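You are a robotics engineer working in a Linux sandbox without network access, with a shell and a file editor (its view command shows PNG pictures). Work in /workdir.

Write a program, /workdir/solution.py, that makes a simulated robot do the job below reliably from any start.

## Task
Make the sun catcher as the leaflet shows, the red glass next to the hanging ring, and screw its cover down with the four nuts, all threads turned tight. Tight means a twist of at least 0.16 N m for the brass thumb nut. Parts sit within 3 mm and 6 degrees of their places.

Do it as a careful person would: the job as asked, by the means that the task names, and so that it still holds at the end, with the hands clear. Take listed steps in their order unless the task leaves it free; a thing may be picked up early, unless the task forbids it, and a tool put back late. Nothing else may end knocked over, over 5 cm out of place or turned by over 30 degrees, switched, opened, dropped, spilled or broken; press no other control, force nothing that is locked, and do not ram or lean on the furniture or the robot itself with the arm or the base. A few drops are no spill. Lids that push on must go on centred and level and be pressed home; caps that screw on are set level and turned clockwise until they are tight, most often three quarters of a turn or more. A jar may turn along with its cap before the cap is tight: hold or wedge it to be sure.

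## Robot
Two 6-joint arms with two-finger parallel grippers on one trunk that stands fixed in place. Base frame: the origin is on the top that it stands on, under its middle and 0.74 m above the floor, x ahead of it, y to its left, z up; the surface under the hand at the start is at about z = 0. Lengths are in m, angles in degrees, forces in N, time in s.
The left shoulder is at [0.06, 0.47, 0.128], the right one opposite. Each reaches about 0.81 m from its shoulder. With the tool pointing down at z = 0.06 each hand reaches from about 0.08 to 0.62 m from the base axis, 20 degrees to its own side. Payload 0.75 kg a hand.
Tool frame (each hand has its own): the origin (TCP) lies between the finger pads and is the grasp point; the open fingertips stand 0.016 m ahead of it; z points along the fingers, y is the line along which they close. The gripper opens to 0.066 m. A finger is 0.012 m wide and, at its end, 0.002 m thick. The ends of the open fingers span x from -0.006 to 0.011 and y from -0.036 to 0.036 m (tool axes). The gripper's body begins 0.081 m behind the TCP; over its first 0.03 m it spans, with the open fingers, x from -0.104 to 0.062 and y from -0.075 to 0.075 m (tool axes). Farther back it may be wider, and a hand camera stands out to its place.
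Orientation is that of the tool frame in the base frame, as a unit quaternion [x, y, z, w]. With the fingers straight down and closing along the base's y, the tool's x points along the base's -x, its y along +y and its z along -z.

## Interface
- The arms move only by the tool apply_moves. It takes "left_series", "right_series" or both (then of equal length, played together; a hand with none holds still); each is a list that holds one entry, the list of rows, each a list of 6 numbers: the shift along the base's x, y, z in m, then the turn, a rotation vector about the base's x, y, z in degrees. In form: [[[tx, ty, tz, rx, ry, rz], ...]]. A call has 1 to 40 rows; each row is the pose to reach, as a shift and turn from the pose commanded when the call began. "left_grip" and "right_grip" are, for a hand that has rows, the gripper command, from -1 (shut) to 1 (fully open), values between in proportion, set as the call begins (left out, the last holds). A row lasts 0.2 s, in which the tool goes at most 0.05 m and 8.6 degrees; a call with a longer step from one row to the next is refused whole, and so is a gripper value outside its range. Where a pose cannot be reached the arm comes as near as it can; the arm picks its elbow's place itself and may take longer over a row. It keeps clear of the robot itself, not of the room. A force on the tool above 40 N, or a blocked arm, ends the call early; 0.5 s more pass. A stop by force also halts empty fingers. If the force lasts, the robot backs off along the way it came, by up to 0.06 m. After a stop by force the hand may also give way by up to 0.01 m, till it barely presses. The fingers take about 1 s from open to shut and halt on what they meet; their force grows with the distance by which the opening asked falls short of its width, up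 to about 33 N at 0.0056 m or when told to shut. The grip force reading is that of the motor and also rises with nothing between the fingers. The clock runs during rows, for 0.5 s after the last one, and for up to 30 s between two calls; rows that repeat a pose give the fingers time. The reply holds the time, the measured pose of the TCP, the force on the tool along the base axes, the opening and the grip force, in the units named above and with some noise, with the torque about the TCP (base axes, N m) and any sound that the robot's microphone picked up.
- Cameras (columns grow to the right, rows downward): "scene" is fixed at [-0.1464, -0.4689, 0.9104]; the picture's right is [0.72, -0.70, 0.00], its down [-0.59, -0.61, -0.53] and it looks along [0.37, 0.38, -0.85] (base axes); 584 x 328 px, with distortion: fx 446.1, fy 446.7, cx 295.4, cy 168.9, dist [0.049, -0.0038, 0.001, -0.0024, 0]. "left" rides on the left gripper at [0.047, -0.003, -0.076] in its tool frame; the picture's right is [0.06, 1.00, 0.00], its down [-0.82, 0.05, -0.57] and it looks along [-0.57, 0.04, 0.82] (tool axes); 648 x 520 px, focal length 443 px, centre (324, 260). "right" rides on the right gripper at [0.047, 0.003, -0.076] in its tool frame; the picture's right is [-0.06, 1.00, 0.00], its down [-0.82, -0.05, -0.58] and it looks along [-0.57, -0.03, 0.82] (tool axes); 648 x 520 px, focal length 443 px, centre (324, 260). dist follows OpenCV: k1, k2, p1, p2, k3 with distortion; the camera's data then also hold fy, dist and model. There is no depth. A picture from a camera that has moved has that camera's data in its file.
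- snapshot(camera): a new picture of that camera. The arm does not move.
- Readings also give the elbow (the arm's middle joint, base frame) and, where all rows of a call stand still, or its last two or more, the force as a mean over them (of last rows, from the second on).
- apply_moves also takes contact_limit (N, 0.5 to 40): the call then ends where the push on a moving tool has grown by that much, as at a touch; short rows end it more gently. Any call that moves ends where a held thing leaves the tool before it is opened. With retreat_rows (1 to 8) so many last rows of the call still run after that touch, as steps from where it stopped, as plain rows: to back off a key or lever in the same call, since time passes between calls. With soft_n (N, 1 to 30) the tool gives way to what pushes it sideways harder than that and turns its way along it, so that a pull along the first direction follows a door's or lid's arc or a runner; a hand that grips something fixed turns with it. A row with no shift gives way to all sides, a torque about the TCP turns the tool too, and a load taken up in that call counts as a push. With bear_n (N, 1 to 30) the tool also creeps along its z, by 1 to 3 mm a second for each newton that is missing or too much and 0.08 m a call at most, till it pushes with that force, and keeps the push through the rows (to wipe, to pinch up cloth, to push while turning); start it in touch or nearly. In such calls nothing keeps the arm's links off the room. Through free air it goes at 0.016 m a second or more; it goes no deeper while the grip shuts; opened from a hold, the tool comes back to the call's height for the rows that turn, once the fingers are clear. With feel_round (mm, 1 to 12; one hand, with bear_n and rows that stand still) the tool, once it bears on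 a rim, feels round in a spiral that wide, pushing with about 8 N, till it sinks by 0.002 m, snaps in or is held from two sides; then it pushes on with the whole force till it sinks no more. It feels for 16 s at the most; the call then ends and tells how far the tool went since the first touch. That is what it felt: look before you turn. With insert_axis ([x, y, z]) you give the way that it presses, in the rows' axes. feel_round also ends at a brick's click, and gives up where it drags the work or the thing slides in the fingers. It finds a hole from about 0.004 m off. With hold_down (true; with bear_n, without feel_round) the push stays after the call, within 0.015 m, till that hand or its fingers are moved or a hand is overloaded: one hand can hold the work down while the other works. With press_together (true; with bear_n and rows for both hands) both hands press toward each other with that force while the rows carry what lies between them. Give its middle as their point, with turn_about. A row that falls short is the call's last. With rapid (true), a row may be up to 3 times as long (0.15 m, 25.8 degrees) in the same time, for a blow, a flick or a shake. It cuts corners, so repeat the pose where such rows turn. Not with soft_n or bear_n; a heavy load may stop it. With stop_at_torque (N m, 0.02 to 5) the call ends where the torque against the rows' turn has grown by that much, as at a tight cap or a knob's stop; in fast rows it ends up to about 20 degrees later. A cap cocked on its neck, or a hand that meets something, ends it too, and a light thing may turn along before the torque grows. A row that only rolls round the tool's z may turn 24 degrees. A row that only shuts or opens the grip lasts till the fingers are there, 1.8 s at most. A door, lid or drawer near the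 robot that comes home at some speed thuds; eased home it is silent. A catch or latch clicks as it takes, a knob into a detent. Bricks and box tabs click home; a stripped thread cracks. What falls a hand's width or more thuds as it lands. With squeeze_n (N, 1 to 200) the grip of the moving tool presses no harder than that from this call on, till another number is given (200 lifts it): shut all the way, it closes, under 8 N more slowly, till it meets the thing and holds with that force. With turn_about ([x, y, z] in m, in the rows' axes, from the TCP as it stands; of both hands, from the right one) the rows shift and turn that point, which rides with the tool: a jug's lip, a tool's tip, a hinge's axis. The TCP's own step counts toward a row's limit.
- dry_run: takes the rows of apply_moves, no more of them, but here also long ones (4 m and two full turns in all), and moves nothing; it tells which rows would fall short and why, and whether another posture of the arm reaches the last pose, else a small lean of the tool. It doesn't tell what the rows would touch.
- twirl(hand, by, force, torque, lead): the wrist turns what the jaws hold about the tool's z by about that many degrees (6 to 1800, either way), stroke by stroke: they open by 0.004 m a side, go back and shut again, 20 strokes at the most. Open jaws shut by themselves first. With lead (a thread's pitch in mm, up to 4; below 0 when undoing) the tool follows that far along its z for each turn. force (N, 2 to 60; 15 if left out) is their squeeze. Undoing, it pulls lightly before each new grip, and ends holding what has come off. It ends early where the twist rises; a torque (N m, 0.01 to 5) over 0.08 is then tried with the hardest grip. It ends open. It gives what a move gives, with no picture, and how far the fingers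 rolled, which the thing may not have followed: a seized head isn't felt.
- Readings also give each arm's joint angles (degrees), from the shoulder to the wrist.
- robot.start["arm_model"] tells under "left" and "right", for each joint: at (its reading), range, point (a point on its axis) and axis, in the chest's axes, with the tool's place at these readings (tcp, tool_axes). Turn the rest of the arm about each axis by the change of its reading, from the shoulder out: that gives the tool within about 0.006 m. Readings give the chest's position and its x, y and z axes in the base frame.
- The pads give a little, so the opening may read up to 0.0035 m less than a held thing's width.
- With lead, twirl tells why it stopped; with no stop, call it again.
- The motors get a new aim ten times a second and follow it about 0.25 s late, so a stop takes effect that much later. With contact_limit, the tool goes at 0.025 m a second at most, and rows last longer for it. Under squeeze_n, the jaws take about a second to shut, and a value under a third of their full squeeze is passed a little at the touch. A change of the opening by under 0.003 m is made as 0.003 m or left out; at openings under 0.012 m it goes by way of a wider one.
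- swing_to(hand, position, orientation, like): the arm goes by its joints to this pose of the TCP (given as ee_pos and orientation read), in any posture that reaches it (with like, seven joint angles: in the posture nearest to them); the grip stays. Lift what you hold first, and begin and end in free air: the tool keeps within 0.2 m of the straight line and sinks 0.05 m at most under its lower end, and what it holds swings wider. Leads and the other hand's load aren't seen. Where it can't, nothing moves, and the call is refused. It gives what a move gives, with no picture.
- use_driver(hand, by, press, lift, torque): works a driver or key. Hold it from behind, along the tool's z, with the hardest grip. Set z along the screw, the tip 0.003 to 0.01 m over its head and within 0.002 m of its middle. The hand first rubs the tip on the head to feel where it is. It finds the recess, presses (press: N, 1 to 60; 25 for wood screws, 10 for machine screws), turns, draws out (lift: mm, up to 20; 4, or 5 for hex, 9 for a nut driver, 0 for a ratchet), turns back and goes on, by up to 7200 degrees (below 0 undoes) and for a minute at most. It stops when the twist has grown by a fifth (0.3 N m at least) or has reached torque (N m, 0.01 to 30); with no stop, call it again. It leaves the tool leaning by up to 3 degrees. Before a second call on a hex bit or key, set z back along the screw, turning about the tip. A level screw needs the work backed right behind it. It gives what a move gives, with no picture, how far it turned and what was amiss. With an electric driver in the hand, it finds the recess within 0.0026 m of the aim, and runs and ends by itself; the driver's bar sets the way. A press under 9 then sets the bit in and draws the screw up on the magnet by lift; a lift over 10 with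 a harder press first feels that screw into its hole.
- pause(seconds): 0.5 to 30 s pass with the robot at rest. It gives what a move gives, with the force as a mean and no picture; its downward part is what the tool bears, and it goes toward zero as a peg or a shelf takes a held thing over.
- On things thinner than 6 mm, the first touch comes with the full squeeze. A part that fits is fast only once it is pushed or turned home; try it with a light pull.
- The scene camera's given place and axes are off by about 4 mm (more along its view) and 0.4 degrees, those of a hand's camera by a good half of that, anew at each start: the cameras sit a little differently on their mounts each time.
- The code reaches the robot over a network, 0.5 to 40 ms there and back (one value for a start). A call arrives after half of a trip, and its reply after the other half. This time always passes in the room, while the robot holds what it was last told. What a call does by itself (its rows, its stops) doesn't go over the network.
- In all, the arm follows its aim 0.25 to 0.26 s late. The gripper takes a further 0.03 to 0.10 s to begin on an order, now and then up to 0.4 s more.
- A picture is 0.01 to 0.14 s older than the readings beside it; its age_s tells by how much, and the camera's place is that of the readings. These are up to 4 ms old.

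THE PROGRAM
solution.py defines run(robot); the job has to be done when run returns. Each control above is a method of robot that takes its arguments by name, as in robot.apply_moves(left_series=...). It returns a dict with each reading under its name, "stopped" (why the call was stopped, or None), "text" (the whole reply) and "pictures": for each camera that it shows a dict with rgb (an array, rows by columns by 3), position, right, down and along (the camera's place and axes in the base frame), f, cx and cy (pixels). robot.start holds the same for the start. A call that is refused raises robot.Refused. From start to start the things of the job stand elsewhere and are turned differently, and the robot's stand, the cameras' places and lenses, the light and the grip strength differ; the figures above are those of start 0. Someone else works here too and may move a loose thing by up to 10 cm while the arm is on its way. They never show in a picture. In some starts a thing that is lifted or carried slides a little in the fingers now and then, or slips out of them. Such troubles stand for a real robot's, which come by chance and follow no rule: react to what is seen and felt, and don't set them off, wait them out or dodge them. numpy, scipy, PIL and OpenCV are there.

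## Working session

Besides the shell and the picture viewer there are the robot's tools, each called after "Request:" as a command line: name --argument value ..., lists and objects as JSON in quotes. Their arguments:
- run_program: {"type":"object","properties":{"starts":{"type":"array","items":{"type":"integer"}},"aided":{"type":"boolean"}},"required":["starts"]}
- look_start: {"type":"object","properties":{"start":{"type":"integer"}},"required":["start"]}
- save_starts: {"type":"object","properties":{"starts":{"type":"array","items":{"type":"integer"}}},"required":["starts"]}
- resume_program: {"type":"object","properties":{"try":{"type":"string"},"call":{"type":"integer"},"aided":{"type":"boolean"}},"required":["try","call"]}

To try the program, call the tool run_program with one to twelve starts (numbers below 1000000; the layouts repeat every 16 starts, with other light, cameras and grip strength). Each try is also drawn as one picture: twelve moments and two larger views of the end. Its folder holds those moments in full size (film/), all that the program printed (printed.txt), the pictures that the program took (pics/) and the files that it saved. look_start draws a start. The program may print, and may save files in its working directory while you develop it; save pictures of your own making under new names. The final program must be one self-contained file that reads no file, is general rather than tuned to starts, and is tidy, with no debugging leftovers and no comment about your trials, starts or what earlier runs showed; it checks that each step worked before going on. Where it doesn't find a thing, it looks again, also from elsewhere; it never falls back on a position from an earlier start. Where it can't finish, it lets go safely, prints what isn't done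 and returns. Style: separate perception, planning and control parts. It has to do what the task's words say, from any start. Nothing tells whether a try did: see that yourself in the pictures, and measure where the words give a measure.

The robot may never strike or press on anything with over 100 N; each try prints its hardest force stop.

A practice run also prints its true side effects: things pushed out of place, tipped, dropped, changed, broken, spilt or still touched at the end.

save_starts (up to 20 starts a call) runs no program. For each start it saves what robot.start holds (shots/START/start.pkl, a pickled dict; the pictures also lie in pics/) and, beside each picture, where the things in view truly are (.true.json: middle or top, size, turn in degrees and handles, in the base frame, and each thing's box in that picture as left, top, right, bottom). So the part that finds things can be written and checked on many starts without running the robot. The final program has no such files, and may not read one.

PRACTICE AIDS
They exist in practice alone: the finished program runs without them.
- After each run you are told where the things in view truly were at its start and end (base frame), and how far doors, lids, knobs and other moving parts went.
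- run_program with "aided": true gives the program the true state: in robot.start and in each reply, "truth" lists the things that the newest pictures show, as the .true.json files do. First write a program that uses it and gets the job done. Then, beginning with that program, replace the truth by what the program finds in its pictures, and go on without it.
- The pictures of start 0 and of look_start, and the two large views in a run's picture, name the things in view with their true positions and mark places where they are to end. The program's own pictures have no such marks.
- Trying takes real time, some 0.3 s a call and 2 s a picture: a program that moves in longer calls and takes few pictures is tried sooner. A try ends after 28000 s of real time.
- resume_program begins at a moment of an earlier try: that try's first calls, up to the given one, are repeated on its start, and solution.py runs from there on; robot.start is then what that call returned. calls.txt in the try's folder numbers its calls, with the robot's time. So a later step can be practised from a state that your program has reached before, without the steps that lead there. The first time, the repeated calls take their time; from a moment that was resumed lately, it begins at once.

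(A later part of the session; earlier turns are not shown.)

```bash
cd /workdir; cat src/00_head.py src/10_geometry.py src/20_shapes.py
```

```text
"""Assemble the sun catcher: glass into the frame, cover over the studs, four nuts tight.

The file has five parts: geometry, the shapes of the parts, perception, planning and
control. The job at the end strings them together in the leaflet's order.
"""

import itertools
from dataclasses import dataclass, field
from functools import cached_property

import cv2
import numpy as np
from scipy.optimize import least_squares
from scipy.spatial.transform import Rotation

MM = 0.001
DEG = np.pi / 180


class Trouble(Exception):
    """A step did not work out."""


# ======================================================================
# Geometry
# ======================================================================

UP = np.array([0.0, 0.0, 1.0])


def unit(v):
    return np.asarray(v, float) / np.linalg.norm(v, axis=-1, keepdims=True)


def rotation(vector):
    return cv2.Rodrigues(np.asarray(vector, float))[0]


def rotation_vector(matrix):
    return Rotation.from_matrix(matrix[:3, :3]).as_rotvec()


def rotation_toward(axis):
    """The least turn that brings the z axis to this direction."""
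    axis = unit(axis)
    normal = np.array([-axis[1], axis[0], 0.0])
    return rotation(normal * np.arctan2(np.linalg.norm(normal), axis[2]) / max(np.linalg.norm(normal), 1e-12))


def pose(position=(0.0, 0.0, 0.0), turn=(0.0, 0.0, 0.0)):
    """A 4 x 4 pose from a position and a rotation (matrix or vector)."""
    turn = np.asarray(turn, float)
    result = np.eye(4)
    result[:3, :3] = turn if turn.ndim == 2 else rotation(turn)
    result[:3, 3] = position
    return result


def level_pose(position, yaw):
    return pose(position, (0.0, 0.0, yaw))


def inverse(t):
    return pose(-t[:3, :3].T @ t[:3, 3], t[:3, :3].T)


def apply(t, points):
    return np.asarray(points) @ t[:3, :3].T + t[:3, 3]


def shifted(t, shift):
    return pose(t[:3, 3] + shift, t[:3, :3])


def nudged(t, step):
    """The pose shifted by step[:3] and turned about its own origin by step[3:]."""
    return pose(t[:3, 3] + step[:3], rotation(step[3:]) @ t[:3, :3])


def difference(target, start):
    """The step for which nudged(start, step) is target."""
    return np.r_[target[:3, 3] - start[:3, 3], rotation_vector(target[:3, :3] @ start[:3, :3].T)]


def yaw_of(t):
    return np.arctan2(t[1, 0] - t[0, 1], t[0, 0] + t[1, 1])


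def tilt_of(t):
    return np.arccos(np.clip(t[2, 2], -1.0, 1.0))


def wrap(angle, period=2 * np.pi):
    return (angle + period / 2) % period - period / 2


def heading(angle):
    return np.array([np.cos(angle), np.sin(angle), 0.0])


def flat_distance(a, b):
    return float(np.hypot(a[0] - b[0], a[1] - b[1]))


def circle(radius, count, z=0.0, phase=0.0):
    angles = phase + np.arange(count) * 2 * np.pi / count
    return np.c_[radius * np.cos(angles), radius * np.sin(angles), np.full(count, z)]


def hand_pose(position, yaw, pitch=0.0):
    """Fingers down, the camera looking toward yaw; a pitch above 0 steepens its view."""
    down = np.diag([-1.0, 1.0, -1.0])
    return pose(position, rotation((0, 0, yaw)) @ rotation((0, pitch, 0)) @ down)


class Kinematics:
    """The nominal chain of one arm."""

    JOINTS = [0, 1, 3, 4, 5, 6]
    MARGIN = np.radians([6.0, 4.0, 7.0, 6.0, 4.0, 6.0])

    def __init__(self, start, side):
        model, chest = start["arm_model"][side], np.array(start["chest position"])
        self.home = np.radians(model["at"])[self.JOINTS]
        self.points = np.array(model["point"])[self.JOINTS] + chest
        self.axes = unit(np.array(model["axis"])[self.JOINTS])
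        self.limits = np.radians(model["range"])[self.JOINTS]
        tool_axes = Rotation.from_matrix(np.array(model["tool_axes"]).T).as_matrix()
        self.tool = pose(np.array(model["tcp"]) + chest, tool_axes)
        self.shoulder = self.points[1]
        self.clockwise = -np.sign(self.axes[5, 2])

    def chain(self, q):
        """The tool's pose, and each joint's axis and a point on it."""
        turn, shift = np.eye(3), np.zeros(3)
        axes, points = np.empty((6, 3)), np.empty((6, 3))
        for i, angle in enumerate(q - self.home):
            axes[i], points[i] = turn @ self.axes[i], turn @ self.points[i] + shift
            turn = turn @ rotation(self.axes[i] * angle)
            shift = points[i] - turn @ self.points[i]
        return pose(shift, turn) @ self.tool, axes, points

    def forward(self, q):
        return self.chain(q)[0]

    def jacobian(self, q):
        tool, axes, points = self.chain(q)
        return tool, np.vstack([np.cross(axes, tool[:3, 3] - points).T, axes.T])

    def levers(self, q):
        """How far out the wrist hangs from the shoulder and from the elbow."""
        _, axes, points = self.chain(q)
        result = np.zeros(6)
        for i in (1, 2):
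            result[i] = np.cross(points[4] - points[i], -UP) @ axes[i]
        return result

    def solve(self, target, seed):
        """The joints near seed that give target, or None. Limits are not checked."""
        q = np.array(seed, float)
        for _ in range(60):
            tool, jacobian = self.jacobian(q)
            error = difference(target, tool)
            if np.abs(error).max() < 2e-6:
                return q
            step = np.linalg.solve(jacobian.T @ jacobian + 1e-6 * np.eye(6), jacobian.T @ error)
            q += step * min(1.0, 0.4 / np.abs(step).max())
        return None

    def seed(self, target):
        """A rough elbow-up posture for a downward target."""
        q = self.home.copy()
        now, wanted = self.tool[:3, 3] - self.shoulder, target[:3, 3] - self.shoulder
        swing = wrap(np.arctan2(wanted[1], wanted[0]) - np.arctan2(now[1], now[0]))
        q[0] += swing * np.sign(self.axes[0, 2])
        roll = wrap(rotation_vector(target[:3, :3] @ self.forward(q)[:3, :3].T)[2])
        q[5] = wrap(q[5] - roll * self.clockwise)
        return q

    def between(self, first, last, share):
        """A posture on the way: round the shoulder and about the wrist by the joints, else in a straight line."""
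        middle = first + share * (last - first)
        ends = [self.forward(np.r_[middle[0], q[1:5], middle[5]]) for q in (first, last)]
        q = self.solve(nudged(ends[0], share * difference(ends[1], ends[0])), middle)
        return middle if q is None else q

    def rolled(self, q, wrist):
        """The posture with the wrist at this angle, counted clockwise from above."""
        return np.r_[q[:5], self.clockwise * wrist]

    def allowed(self, q):
        return bool(np.all((q > self.limits[:, 0] + self.MARGIN) & (q < self.limits[:, 1] - self.MARGIN)))
# ======================================================================
# The shapes and colours of the parts
# ======================================================================

FULL_OPENING = 0.066
FINGER_TIP = 16 * MM  # ahead of the TCP
PAD_MIDDLE = 3 * MM  # along the tool's x

PLATE_RADIUS = 95 * MM
FRAME_TOP = 12 * MM
POCKET_FLOOR = 3 * MM
STUD_CIRCLE, STUD_RADIUS, STUD_TOP = 83 * MM, 3 * MM, 40 * MM
RING_CIRCLE, RING_RADIUS = 105 * MM, 11 * MM
COVER_THICKNESS, COVER_STORED_TOP, COVER_HOLE_RADIUS = 6 * MM, 26 * MM, 3.75 * MM
GLASS_HEIGHT, GLASS_BEVEL, GLASS_BEVEL_HEIGHT = 18 * MM, 1.2 * MM, 1.8 * MM
WEDGE_INNER, WEDGE_OUTER, SUN_APOTHEM = 34 * MM, 69 * MM, 21 * MM
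WEDGE_MIDDLE = (WEDGE_INNER + WEDGE_OUTER) / 2
NUT_RADIUS, NUT_HEIGHT, NUT_BORE, NUT_BEVEL, NUT_COLLAR = 11.15 * MM, 13 * MM, 4.4 * MM, 0.5 * MM, 3 * MM
THREAD_PITCH, THREAD_LENGTH = 1 * MM, 6 * MM  # a nut slides down its stud to this far above the cover
LEAFLET_WIDTH, LEAFLET_DEPTH, LEAFLET_HEIGHT = 0.42, 0.193, 0.265
EIGHTH = np.pi / 4


def ramp(x):
    return np.clip(x + 0.5, 0.0, 1.0)


@dataclass(frozen=True)
class Paint:
    """A range of hues (degrees) and of saturations."""

    hues: tuple
    saturations: tuple
    darkest: float = 0.12
    shaded_walls: bool = False

    def likeness(self, hsv):
        middle, half = np.mean(self.hues), np.ptp(self.hues) / 2
        hue = ramp((half - np.abs(wrap(hsv[..., 0] - middle, 360))) / (2 + 0.2 * half))
        saturation = ramp((hsv[..., 1] - self.saturations[0]) / 0.1) * ramp((self.saturations[1] - hsv[..., 1]) / 0.08)
        return hue * saturation * ramp((hsv[..., 2] - self.darkest) / 0.06)


PAINTS = {
    "red": Paint((-14, 10), (0.5, 1.1)),
    "orange": Paint((11, 25), (0.72, 1.1), 0.3),
    "amber": Paint((34, 54), (0.65, 1.1), 0.3),
    "green": Paint((90, 135), (0.42, 1.1)),
    "blue": Paint((208, 245), (0.45, 1.1)),
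    "brass": Paint((29, 56), (0.55, 1.1)),
    "wood": Paint((17, 34), (0.5, 0.92), shaded_walls=True),
}


def octagon(apothem, z=0.0, phase=0.0):
    return circle(apothem / np.cos(EIGHTH / 2), 8, z, phase)


def trapezoid(inner, outer, half_spoke, z=0.0):
    """One eighth of the ring between two radii, along x, less half a spoke on either side."""
    near, far = np.array([inner, outer]) * np.tan(EIGHTH / 2) - half_spoke / np.cos(EIGHTH / 2)
    return np.array([[inner, -near, z], [outer, -far, z], [outer, far, z], [inner, near, z]])


def sides(polygon):
    return np.stack([polygon, np.roll(polygon, -1, axis=0)], axis=1)


def outside_by(polygon, points):
    """Roughly how far points lie outside a convex, anticlockwise polygon, seen from above."""
    normals = unit(np.cross(np.roll(polygon, -1, axis=0) - polygon, UP))
    return (points @ normals.T - (polygon * normals).sum(axis=1)).max(axis=-1)


class Plate:
    """The top face of a fretted disc. Its x axis runs along a spoke.

    Windows 0 to 7 go round from that spoke and window 8 is in the middle. Glass stands
    out of those that are filled.
    """

    paint = PAINTS["wood"]
    area = np.pi * PLATE_RADIUS ** 2

    def __init__(self, apothem, inner, outer, half_spoke, filled=()):
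        window = trapezoid(inner, outer, half_spoke)
        self.windows = [apply(level_pose((0, 0, 0), (k + 0.5) * EIGHTH), window) for k in range(8)] + [octagon(apothem)]
        self.filled = [self.windows[k] for k in filled]
        self.rim = circle(PLATE_RADIUS, 120)
        self.corners = self.rim[::5] - COVER_THICKNESS * UP
        whole = np.concatenate([sides(w[::-1]) for w in self.windows])
        cuts = np.linspace(whole[:, 0], whole[:, 1], 7, axis=1)
        self.all_edges = np.concatenate([sides(self.rim), np.stack([cuts[:, :-1], cuts[:, 1:]], axis=2).reshape(-1, 2, 3)])

    def edges(self, eye):
        """The edges to look for from eye, each with the part on its left."""
        middles = self.all_edges.mean(axis=1)
        sight = middles + (eye - middles) / max(eye[2], 0.03) * np.array([5 * MM, 9 * MM])[:, None, None]
        clear = np.ones(len(middles), bool)
        for window in self.filled:
            clear &= (outside_by(window, sight) > 0.8 * MM).all(axis=0)
        return self.all_edges[clear]


class Solid:
    """A prism with a bevel round its top, and its origin in its middle.

    rings are its outlines from the foot up to the bevel and on top; hole is that of a bore.
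    turns are guesses at its yaw, one of which is near whichever way it lies.
    """

    def __init__(self, paint, rings, turns, hole=np.empty((0, 3))):
        self.paint, self.corners, self.turns = paint, np.concatenate(rings), turns
        self.creases = np.concatenate([sides(ring) for ring in rings[1:]])
        below = np.concatenate(rings[:-1])
        self.facing = unit(np.cross(self.creases[:, 1] - self.creases[:, 0], self.creases[:, 0] - below))
        self.drop = np.linalg.norm(np.cross(unit(self.creases[:, 1] - self.creases[:, 0]), self.creases[:, 0] - below), axis=1)
        self.hole = sides(hole[::-1])
        self.height = np.ptp(self.corners[:, 2])
        moments = cv2.moments((rings[-2][:, :2] / MM).astype(np.float32))
        self.area = moments["m00"] * MM ** 2
        self.centroid = np.array([moments["m10"], moments["m01"], 0.0]) / moments["m00"] * MM

    def silhouette(self, eye):
        rays = (self.corners - eye) @ rotation_toward(eye)
        hull = cv2.convexHull((rays[:, :2] / -rays[:, 2:] * 1000).astype(np.float32), returnPoints=False)
        return sides(self.corners[hull.ravel()])

    def edges(self, eye):
        """The silhouette, and each crease that has a face wide enough to see below it."""
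        if eye[2] < self.height:
            return self.silhouette(eye)
        sight = eye - self.creases[:, 0]
        width = self.drop * (self.facing * sight).sum(axis=1) / (sight ** 2).sum(axis=1)
        return np.concatenate([self.silhouette(eye), self.creases[width > 0.008], self.hole])


def glass(colour, sunk=0.0):
    """The sun or a wedge, less its sunk foot. The x axis runs square to two parallel faces, outward for a wedge."""
    top = GLASS_HEIGHT / 2
    rings = []
    for z, inset in ((sunk - top, 0.0), (top - GLASS_BEVEL_HEIGHT, 0.0), (top, GLASS_BEVEL)):
        if colour == "amber":
            rings.append(octagon(SUN_APOTHEM - inset, z, EIGHTH / 2))
        else:
            rings.append(trapezoid(WEDGE_INNER + inset, WEDGE_OUTER - inset, 6 * MM + inset, z) - [WEDGE_MIDDLE, 0, 0])
    return Solid(PAINTS[colour], rings, np.radians(np.arange(0, 45 if colour == "amber" else 360, 15)))


def nut():
    top = NUT_HEIGHT / 2
    profile = [(0.6 * NUT_RADIUS, -top), (NUT_RADIUS, NUT_COLLAR - top), (NUT_RADIUS, top - NUT_BEVEL), (NUT_RADIUS - NUT_BEVEL, top)]
    return Solid(PAINTS["brass"], [circle(radius, 32, z) for radius, z in profile], [0.0], circle(NUT_BORE, 16, top))


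def frame_with(filled):
    return Plate(21.6 * MM, 33.4 * MM, 69.6 * MM, 5.4 * MM, filled)


FRAME = frame_with(())
COVER = Plate(18.6 * MM, 36.4 * MM, 66.6 * MM, 8.4 * MM)
COLOURS = ("amber", "red", "orange", "green", "blue")
SOLIDS = {colour: glass(colour) for colour in COLOURS} | {"brass": nut()}
SEATED = {colour: glass(colour, FRAME_TOP - POCKET_FLOOR) for colour in COLOURS} | {"brass": nut()}


def finger_corners(opening, side):
    """Corners of one finger's hull in the tool frame; side is 1 or -1."""
    corners = np.array([[9, 0, 16], [9, 2, 16], [-2, 0, 16], [-2, 2, 16],
                        [20, 6, -40], [20, 27, -40], [-22.5, 6, -40], [-22.5, 27, -40]]) * MM
    return (corners + [0, opening / 2, 0]) * [1, side, 1]


@dataclass(frozen=True)
class Slot:
    """Where a part belongs on the frame: the number of its window, or of its stud."""

    kind: str
    number: int = 0

    def __str__(self):
        return {"amber": "the sun", "cover": "the cover", "brass": f"the nut on stud {self.number + 1}"}.get(
            self.kind, f"the {self.kind} glass in pocket {self.number + 1}")

    @property
    def places(self):
        """The part's right poses in the axes of the frame's top, whose x points to the ring."""
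        glass_top = POCKET_FLOOR + GLASS_HEIGHT - FRAME_TOP
        if self.kind == "cover":
            return [level_pose((glass_top + COVER_THICKNESS) * UP, 2 * k * EIGHTH) for k in range(4)]
        if self.kind == "brass":
            stud = heading((2 * self.number + 1) * EIGHTH) * STUD_CIRCLE
            return [level_pose(stud + (glass_top + COVER_THICKNESS + NUT_HEIGHT / 2) * UP, k * 15 * DEG) for k in range(24)]
        middle = (glass_top - GLASS_HEIGHT / 2) * UP
        if self.kind == "amber":
            return [level_pose(middle, (k + 0.5) * EIGHTH) for k in range(8)]
        angle = (self.number + 0.5) * EIGHTH
        return [level_pose(middle + heading(angle) * WEDGE_MIDDLE, angle)]


GLASS_SLOTS = [Slot("amber", 8), Slot("red", 0), Slot("red", 7), Slot("orange", 1), Slot("orange", 6),
               Slot("blue", 3), Slot("blue", 4), Slot("green", 2), Slot("green", 5)]
COVER_SLOT = Slot("cover")
NUT_SLOTS = [Slot("brass", k) for k in (0, 2, 1, 3)]
```

```bash
cd /workdir; cat src/30_perception.py
```

```text
# ======================================================================
# Perception: the hand cameras and what they show
# ======================================================================


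def picture_pose(picture):
    axes = np.c_[picture["right"], picture["down"], picture["along"]]
    return pose(picture["position"], Rotation.from_matrix(axes).as_matrix())


def to_hsv(rgb):
    return cv2.cvtColor(np.clip(rgb, 0, 255).astype(np.float32) / 255, cv2.COLOR_RGB2HSV)


def sample(image, pixels, interpolation=cv2.INTER_LINEAR, outside=0):
    grid = np.asarray(pixels, np.float32).reshape(-1, pixels.shape[-2], 2)
    values = cv2.remap(image, grid, None, interpolation, borderMode=cv2.BORDER_CONSTANT, borderValue=outside)
    return values.reshape(pixels.shape[:-1] + image.shape[2:])


class Calibration:
    """An arm's true tool and camera poses for its joint readings.

    The values are six joint offsets, the give of shoulder and elbow under the arm's
    weight, and the camera's shift and turn on its mount.
    """

    MOUNTS = {"left": (0.047, -0.0028, -0.0757), "right": (0.047, 0.0028, -0.0757)}
    SPREAD = np.r_[[3 * DEG] * 6, [1 * DEG] * 2, [5 * MM] * 3, [1.5 * DEG] * 3]
    NOISE = np.r_[[0.3 * MM] * 3, [0.08 * DEG] * 3]

    def __init__(self, kin, picture, side):
        self.kin = kin
        camera = picture_pose(picture)
        self.mount = pose(self.MOUNTS[side], (inverse(kin.tool) @ camera)[:3, :3])
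        self.bias = camera[:3, 3] - (kin.tool @ self.mount)[:3, 3]
        self.values = np.zeros(14)
        self.fitted = False

    def errors(self, q, values=None):
        values = self.values if values is None else values
        return values[:6] + np.r_[0, values[6:8], 0, 0, 0] * self.kin.levers(q)

    def tool(self, q, values=None):
        return self.kin.forward(q + self.errors(q, values))

    def lens(self, values=None):
        values = self.values if values is None else values
        return nudged(self.mount, values[8:14])

    def joints_of_picture(self, picture, seed):
        q = self.kin.solve(shifted(picture_pose(picture), -self.bias) @ inverse(self.mount), seed)
        return seed if q is None else q

    def posture(self, target, near):
        """The joint readings at which the tool truly is at target, or None."""
        close = np.abs(difference(target, self.kin.forward(near))) < [0.08] * 3 + [0.6] * 3
        q = self.kin.solve(target, near if close.all() else self.kin.seed(target))
        if q is None:
            return None
        q[5] = wrap(q[5])
        q -= self.errors(q - self.errors(q))
        return q if self.kin.allowed(q) else None

    def fit(self, sightings):
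        """Fit the values to (joints, the frame's pose in the camera) pairs; return the frame and the misses."""
        first = self.tool(sightings[0][0]) @ self.lens() @ sightings[0][1]

        def frame(x):
            return level_pose((x[14], x[15], FRAME_TOP), x[16])

        def misses(x):
            rows = []
            for q, seen in sightings:
                camera = frame(x) @ inverse(seen)
                step = difference(self.tool(q, x), camera @ inverse(self.lens(x)))
                rows.append(step / self.NOISE)
            return np.array(rows)

        start = np.r_[self.values, first[:2, 3], yaw_of(first)]
        scale = np.r_[self.SPREAD, 0.01, 0.01, 0.05]
        x = least_squares(lambda x: np.r_[misses(x).ravel(), x[:14] / self.SPREAD], start,
                          x_scale=scale, loss="soft_l1", f_scale=2.0).x
        self.values, self.fitted = x[:14], True
        return frame(x), np.linalg.norm(misses(x), axis=1)


def link(models, frames):
    """Turn the arms' first joints until both put the frame in one place; return it, or None if they cannot."""

    def turned(turns):
        feet = [pose(model.kin.points[0]) for model in models]
        return [foot @ pose(turn=model.kin.axes[0] * turn) @ inverse(foot) @ frame
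                for model, foot, frame, turn in zip(models, feet, frames, turns)]

    def misses(turns):
        return np.r_[difference(*turned(turns))[[0, 1, 5]] / [MM, MM, 0.3 * DEG], turns / (2 * DEG)]

    result = least_squares(misses, np.zeros(2))
    if np.linalg.norm(result.fun) > 7:
        return None
    for model, turn in zip(models, result.x):
        model.values[0] += turn
    return turned(result.x)[0]


class View:
    """One picture of a hand camera."""

    def __init__(self, picture, model, q, opening):
        self.rgb = picture["rgb"].astype(np.float32)
        self.focal, self.centre = picture["f"], np.array([picture["cx"], picture["cy"]])
        self.model, self.q, self.opening = model, q, opening
        self.update()

    def update(self):
        """Take up the arm's newest calibration."""
        self.tool = self.model.tool(self.q)
        self.camera = self.tool @ self.model.lens()
        self.to_camera = inverse(self.camera)
        self.eye = self.camera[:3, 3]
        self.fingers = np.zeros(self.rgb.shape[:2], np.uint8)
        for side in (-1, 1):
            self.fill(self.fingers, apply(self.tool, finger_corners(self.opening, side)), 5 if self.model.fitted else 25)

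    @cached_property
    def hsv(self):
        return to_hsv(cv2.GaussianBlur(self.rgb, (0, 0), 1.0))

    def project(self, points):
        seen = apply(self.to_camera, points)
        return seen[..., :2] / np.maximum(seen[..., 2:], 0.01) * self.focal + self.centre

    def rays(self, pixels):
        flat = (np.asarray(pixels, float) - self.centre) / self.focal
        return unit(np.concatenate([flat, np.ones_like(flat[..., :1])], axis=-1)) @ self.camera[:3, :3].T

    def on_level(self, pixels, z):
        rays = self.rays(pixels)
        return self.eye + rays * (z - self.eye[2]) / np.minimum(rays[..., 2:], -0.05)

    def fill(self, mask, corners, margin):
        hull = cv2.convexHull(np.clip(self.project(corners), -3000, 3000).round().astype(np.int32))
        cv2.fillConvexPoly(mask, hull, 1)
        cv2.polylines(mask, [hull], True, 1, 2 * margin)

    def hidden(self, occluders=()):
        """The mask of what the fingers and these convex things cover."""
        mask = self.fingers.copy()
        for corners in occluders:
            self.fill(mask, corners, 3)
        return mask

    def outline(self, edges_from, place, spacing=4.0):
        """Points on a shape's edges in its own axes, their pixels and outward normals."""
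        edges = edges_from(apply(inverse(place), self.eye))
        ends = self.project(apply(place, edges))
        runs = ends[:, 1] - ends[:, 0]
        lengths = np.linalg.norm(runs, axis=1) + 1e-9
        totals = np.cumsum(np.minimum(lengths, 400))
        marks = np.arange(spacing / 2, totals[-1], spacing)
        index = np.searchsorted(totals, marks)
        share = 1 - (totals[index] - marks) / np.minimum(lengths, 400)[index]
        points = edges[index, 0] + share[:, None] * (edges[index, 1] - edges[index, 0])
        normals = (runs / lengths[:, None])[index][:, ::-1] * [-1, 1]
        return points, self.project(apply(place, points)), normals

    def find_edges(self, paint, pixels, normals, reach, hidden):
        """Along each normal, where the paint ends (nan where it is not seen to)."""
        offsets = np.arange(-reach - 3, reach + 3.01, 0.5)
        line = pixels[:, None] + normals[:, None] * offsets[:, None]
        along = normals[:, None, ::-1] * [1, -1]
        profile = sum(sample(self.rgb, line + k * along, cv2.INTER_CUBIC) for k in (-1.3, 0, 1.3)) / 3
        hsv = to_hsv(profile)
        likeness = paint.likeness(hsv)
        if paint.shaded_walls:
            likeness *= hsv[..., 2] / 0.5
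        clear = sample(hidden, line, cv2.INTER_NEAREST, 1) == 0
        step = np.linalg.norm(profile[:, 8:-4] - profile[:, 4:-8], axis=2)
        fall = likeness[:, :-12] - likeness[:, 12:]
        peak = (step >= np.roll(step, 1, axis=1)) & (step >= np.roll(step, -1, axis=1))
        peak &= clear[:, :-12] & clear[:, 12:] & (step > 9) & (fall > -0.3)
        peak[:, [0, -1]] = False
        offsets = offsets[6:-6]
        evidence = np.sqrt(step) * (0.3 + np.maximum(fall, 0)) * peak / (1 + 1.5 * (offsets / reach) ** 2)
        rows, best = np.arange(len(pixels)), np.clip(evidence.argmax(axis=1), 1, len(offsets) - 2)
        before, at, after = (step[rows, best + k] for k in (-1, 0, 1))
        found = offsets[best] + 0.25 * (before - after) / np.minimum(before - 2 * at + after, -1e-3)
        return np.where(evidence[rows, best] > 0, found, np.nan)


@dataclass
class Fit:
    """A pose, its covariance in its own axes, and how much of the outline is in sight and was found."""

    place: np.ndarray
    covariance: np.ndarray
    in_sight: float
    support: float
    count: int

    @property
    def position(self):
        return self.place[:3, 3]


def own_step(place, step):
    return place @ pose(step[:3], step[3:])


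def fit_pose(shape, views, guess, spread, reaches, occluders=(), prior=None):
    """Fit a pose to the shape's edges in the views. spread is the prior's, in the shape's own axes."""
    prior = guess if prior is None else prior
    masks = [view.hidden(occluders) for view in views]
    place, slips = guess, np.zeros((len(views), 3))
    size = 6 + slips.size
    stiffness = np.r_[1 / np.asarray(spread) ** 2, np.full(slips.size, 1 / (0.4 * MM if len(views) > 1 else 1e-6) ** 2)]
    for reach in reaches:
        marks, total, visible = [], 0, 0
        for view, mask, slip in zip(views, masks, slips):
            points, pixels, normals = view.outline(shape.edges, shifted(place, slip), 4.0 if reach < 6 else 7.0)
            free = sample(mask, pixels[None], cv2.INTER_NEAREST, 1)[0] == 0
            total, visible = total + len(points), visible + free.sum()
            points, pixels, normals = points[free], pixels[free], normals[free]
            offsets = view.find_edges(shape.paint, pixels, normals, reach, mask) if free.any() else np.empty(0)
            found = np.isfinite(offsets)
            marks.append((points[found], (pixels + normals * offsets[:, None])[found], normals[found]))
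        for _ in range(3):
            away = inverse(prior) @ place
            matrix = np.diag(stiffness)
            gradient = stiffness * np.r_[away[:3, 3], rotation_vector(away), slips.ravel()]
            inliers = 0
            for i, (view, (points, targets, normals)) in enumerate(zip(views, marks)):
                to_camera = view.to_camera @ shifted(place, slips[i])
                seen = apply(to_camera, points)
                flat = seen[:, :2] / seen[:, 2:]
                misses = ((flat * view.focal + view.centre - targets) * normals).sum(axis=1)
                pull = np.c_[normals, -(normals * flat).sum(axis=1)] * view.focal / seen[:, 2:]
                own = pull @ to_camera[:3, :3]
                jacobian = np.zeros((len(points), size))
                jacobian[:, :6] = np.c_[own, np.cross(points, own)]
                jacobian[:, 6 + 3 * i:9 + 3 * i] = pull @ view.to_camera[:3, :3]
                noise = max(0.6, reach / 4)
                weights = 1 / (noise ** 2 + misses ** 2)
                matrix += jacobian.T @ (jacobian * weights[:, None])
                gradient += jacobian.T @ (weights * misses)
                inliers += (np.abs(misses) < 1.0).sum()
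            step = -np.linalg.solve(matrix, gradient)
            place, slips = own_step(place, step[:6]), slips + step[6:].reshape(-1, 3)
    return Fit(place, np.linalg.inv(matrix)[:6, :6], visible / max(total, 1), inliers / max(visible, 1), int(inliers))


def refit(shape, views, guess, spread, starts, occluders=()):
    """The best of several fits, begun at these steps away from the guess."""
    fits = [fit_pose(shape, views, guess, spread, (5, 3, 2), occluders)]
    fits += [fit_pose(shape, views, own_step(guess, step), spread, (11, 7, 4, 3, 2), occluders, guess) for step in starts]
    return max(fits, key=lambda fit: fit.count)


def around(*steps):
    """No step, and each of these (millimetres and degrees) either way."""
    steps = np.array(steps) * np.repeat([MM, DEG], 3)
    return np.concatenate([np.zeros((1, 6)), steps, -steps])


def top_view(view, image, middle, half, cell, z):
    """The image as seen from straight above, with rows along y and columns along x; 0 where hidden."""
    steps = np.arange(-half, half + 1) * cell
    x, y = np.meshgrid(middle[0] + steps, middle[1] + steps)
    pixels = view.project(np.stack([x, y, np.full_like(x, z)], axis=-1))
    return sample(image * (1 - view.fingers), pixels)


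def locate_plate(plate, view, near, z, half_range):
    """Rough poses of a plate within half_range of near, the best first. Their yaw holds to an eighth turn."""
    cell, size = 2.5 * MM, 44
    half = size + int(half_range / cell)
    wood = top_view(view, 2 * plate.paint.likeness(view.hsv).astype(np.float32) - 1, near, half, cell, z)
    found = []
    for scale, yaw in itertools.product((0.92, 1.0, 1.08), np.arange(10) * EIGHTH / 10):
        template = np.zeros((2 * size + 1,) * 2, np.float32)
        for polygon, value in [(plate.rim * 1.07, -1), (plate.rim, 1)] + [(w, -1) for w in plate.windows]:
            corners = apply(level_pose((0, 0, 0), yaw), polygon)[:, :2] * scale / cell + size
            cv2.fillPoly(template, [np.round(corners * 16).astype(np.int32)], value, shift=4)
        _, score, _, cell_at = cv2.minMaxLoc(cv2.matchTemplate(wood, template, cv2.TM_CCORR) / np.abs(template).sum())
        middle = np.r_[near[:2] + (np.array(cell_at) + size - half) * cell, z]
        found.append((score, level_pose(view.eye + (middle - view.eye) / scale, yaw)))
    return [place for score, place in sorted(found, key=lambda f: -f[0])[:3] if score > 0.15]


FREE = np.r_[[20 * MM] * 3, [8 * DEG] * 3]
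LEVEL = np.r_[20 * MM, 20 * MM, 0.5 * MM, 0.2 * DEG, 0.2 * DEG, 10 * DEG]


def find_plate(plate, view, near, z, half_range, occluders=()):
    """The plate's pose from one view, or None."""
    fits = [fit_pose(plate, [view], guess, FREE, (14, 9, 5, 3, 2), occluders)
            for guess in locate_plate(plate, view, np.asarray(near, float), z, half_range)]
    best = max(fits, key=lambda fit: fit.count, default=None)
    return best if best and best.support > 0.5 and best.count > 100 else None


@dataclass
class Blob:
    """A patch of one paint. size is its area over that of the part; doubt runs from 0 to about 1."""

    pixel: np.ndarray
    position: np.ndarray
    size: float
    doubt: float


def find_blobs(view, solid, z=0.012):
    mask = (solid.paint.likeness(view.hsv) > 0.5).astype(np.uint8) * (1 - view.fingers)
    mask = cv2.morphologyEx(cv2.morphologyEx(mask, cv2.MORPH_OPEN, np.ones((3, 3))), cv2.MORPH_CLOSE, np.ones((5, 5)))
    rim = cv2.dilate(view.fingers, np.ones((5, 5)), borderValue=1)
    blobs = []
    for contour in cv2.findContours(mask, cv2.RETR_EXTERNAL, cv2.CHAIN_APPROX_NONE)[0]:
        hull = cv2.convexHull(contour)
        moments = cv2.moments(hull)
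        if moments["m00"] < 60 or cv2.contourArea(contour) < 0.25 * moments["m00"]:
            continue
        pixel = np.array([moments["m10"], moments["m01"]]) / moments["m00"]
        position = view.on_level(pixel, z)
        seen = apply(view.to_camera, position)
        size = moments["m00"] * seen[2] ** 3 / np.linalg.norm(seen) / view.focal ** 2 / solid.area
        cut = rim[contour[:, 0, 1], contour[:, 0, 0]].mean() > 0.08
        roundness = moments["m00"] / np.pi / cv2.minEnclosingCircle(hull)[1] ** 2
        slant = np.linalg.norm(seen) / (view.eye[2] - z)
        doubt = abs(np.log(size / 1.05)) + 0.3 * cut + 2 * max(0.0, 0.65 - roundness) + 0.3 * max(0.0, slant - 1.3)
        blobs.append(Blob(pixel, position, size, doubt))
    return blobs


def nearest_blob(view, solid, near, radius):
    blobs = [b for b in find_blobs(view, solid, near[2]) if 0.3 < b.size < 3.2 and flat_distance(b.position, near) < radius]
    return min(blobs, key=lambda b: flat_distance(b.position, near), default=None)


def crossing(views, pixels, z):
    """The point nearest to the pixels' rays, drawn a little toward the height z."""
    matrix, vector = 0.02 * np.outer(UP, UP), 0.02 * z * UP
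    for view, pixel in zip(views, pixels):
        ray = view.rays(pixel)
        across = np.eye(3) - np.outer(ray, ray)
        matrix, vector = matrix + across, vector + across @ view.eye
    return np.linalg.solve(matrix, vector)


def contrast(solid, view, likeness, place):
    """How much better the paint fits just inside the outline than just outside."""
    _, pixels, normals = view.outline(solid.silhouette, place, 10.0)
    inside, outside = sample(likeness, np.stack([pixels - 3 * normals, pixels + 3 * normals]))
    return float(np.mean(inside - outside))


LYING = np.r_[[10 * MM] * 3, 15 * DEG, 15 * DEG, 30 * DEG]
TILTS = [np.zeros(3)] + [heading(k * np.pi / 3) * 22 * DEG for k in range(6)]


def find_solid(solid, views, near, radius, occluders=()):
    """The pose of a loose part that lies within radius of near, or None."""
    sightings = [(view, blob) for view in views if (blob := nearest_blob(view, solid, near, radius))]
    if not sightings:
        return None
    views = [view for view, _ in sightings]
    middle = crossing(views, [blob.pixel for _, blob in sightings], near[2])
    maps = [cv2.GaussianBlur(solid.paint.likeness(view.hsv).astype(np.float32), (0, 0), 3) for view in views]
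    guesses = [pose(middle, rotation(tilt) @ rotation(yaw * UP)) @ pose(-solid.centroid) for yaw in solid.turns for tilt in TILTS]
    guesses.sort(key=lambda g: -sum(contrast(solid, view, likeness, g) for view, likeness in zip(views, maps)))
    fits = [fit_pose(solid, views, guess, LYING, (12, 8, 5, 3, 2), occluders) for guess in guesses[:6]]
    return max(fits, key=lambda fit: fit.count)


def ring_evidence(view, frame):
    """For each of the eight spokes, how much a brass ring shows at its end."""
    likeness = PAINTS["brass"].likeness(view.hsv).astype(np.float32)
    evidence = np.zeros(8)
    for k in range(8):
        middle = heading(k * EIGHTH) * RING_CIRCLE
        band, eye = (view.project(apply(frame, middle + circle(r, 24, -3 * MM)))[None] for r in (9.3 * MM, 5 * MM))
        free = sample(view.fingers, band, cv2.INTER_NEAREST, 1) == 0
        evidence[k] = np.mean(free * (sample(likeness, band) - sample(likeness, eye)))
    return evidence


def in_eighths(place, like):
    """A plate's pose, turned by whole eighths to the yaw nearest to that of like."""
    return place @ level_pose((0, 0, 0), np.round((yaw_of(like) - yaw_of(place)) / EIGHTH) * EIGHTH)


def hole_evidence(view, cover):
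    """How much more the odd spokes of the cover look drilled than the even ones."""
    evidence = 0.0
    for k in range(8):
        middle = heading(k * EIGHTH) * STUD_CIRCLE
        pixels = np.stack([view.project(apply(cover, middle + circle(r * COVER_HOLE_RADIUS, 12))) for r in (0.5, 1.7)])
        if not sample(view.fingers, pixels, cv2.INTER_NEAREST, 1).any():
            hole, wood = sample(view.rgb, pixels)
            evidence += np.linalg.norm(hole - wood.mean(axis=0), axis=1).mean() / np.linalg.norm(wood.mean(axis=0)) * (-1) ** (k + 1)
    return evidence


def rail_evidence(view, cover):
    """How much more the rails under the cover seem to run along its x axis than along its y axis."""
    evidence = np.zeros(8)
    for k in range(8):
        spots = heading((k + 0.5) * EIGHTH) * 50 * MM + circle(4 * MM, 8, -COVER_THICKNESS)
        pixels = view.project(apply(cover, spots))[None]
        colour = sample(view.hsv, pixels)[0]
        evidence[k] = np.nan if sample(view.fingers, pixels, cv2.INTER_NEAREST, 1).any() else np.mean(colour[:, 1] * colour[:, 2])
    across, along = evidence[[1, 2, 5, 6]], evidence[[0, 3, 4, 7]]
    return 0.0 if np.isnan(across).all() or np.isnan(along).all() else np.nanmean(across) - np.nanmean(along)


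def paper_likeness(view):
    hue, saturation, value = np.moveaxis(view.hsv, -1, 0)
    greenish = ramp((60 - np.abs(hue - 140)) / 10) * ramp((saturation - 0.07) / 0.03)
    return (ramp((0.2 - saturation) / 0.06) * ramp((value - 0.42) / 0.1) * (1 - greenish)).astype(np.float32)


def locate_leaflet(views):
    """The middle of the leaflet's front foot, with x pointing into the leaflet, or None."""
    middle, cell, half, size = np.array([0.5, 0.0]), 5 * MM, 100, 54
    paper = np.clip(sum(top_view(view, 2 * paper_likeness(view) - 1, middle, half, cell, 0.0) for view in views), -1, 1)
    end, found = LEAFLET_WIDTH / 2, []
    for yaw in np.radians(np.arange(-20, 21, 2.5)):
        template = np.zeros((2 * size + 1,) * 2, np.float32)
        for near, far, side, value in ((-0.02, 0.012, end + 0.05, -1), (0.0, 0.02, end, 1)):
            corners = apply(level_pose((0, 0, 0), yaw), [[near, -side, 0], [far, -side, 0], [far, side, 0], [near, side, 0]])
            cv2.fillPoly(template, [np.round((corners[:, :2] / cell + size) * 16).astype(np.int32)], value, shift=4)
        template[template < 0] *= (template > 0).sum() / (template < 0).sum()
        _, score, _, at = cv2.minMaxLoc(cv2.matchTemplate(paper, template, cv2.TM_CCORR) / np.abs(template).sum())
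        found.append((score, level_pose(np.r_[middle + (np.array(at) + size - half) * cell, 0.0], yaw)))
    score, place = max(found, key=lambda f: f[0])
    return place if score > 0.3 else None


def shades(view, points):
    """The colour at these places without its brightness; nan where it is hidden."""
    pixels = view.project(points)[None]
    rgb = sample(cv2.GaussianBlur(view.rgb, (0, 0), 2), pixels)[0] + 1
    hidden = (sample(view.fingers, pixels, cv2.INTER_NEAREST, 1)[0] > 0) | (rgb.max(axis=1) < 45)
    return np.where(hidden[:, None], np.nan, rgb / rgb.sum(axis=1, keepdims=True))
```

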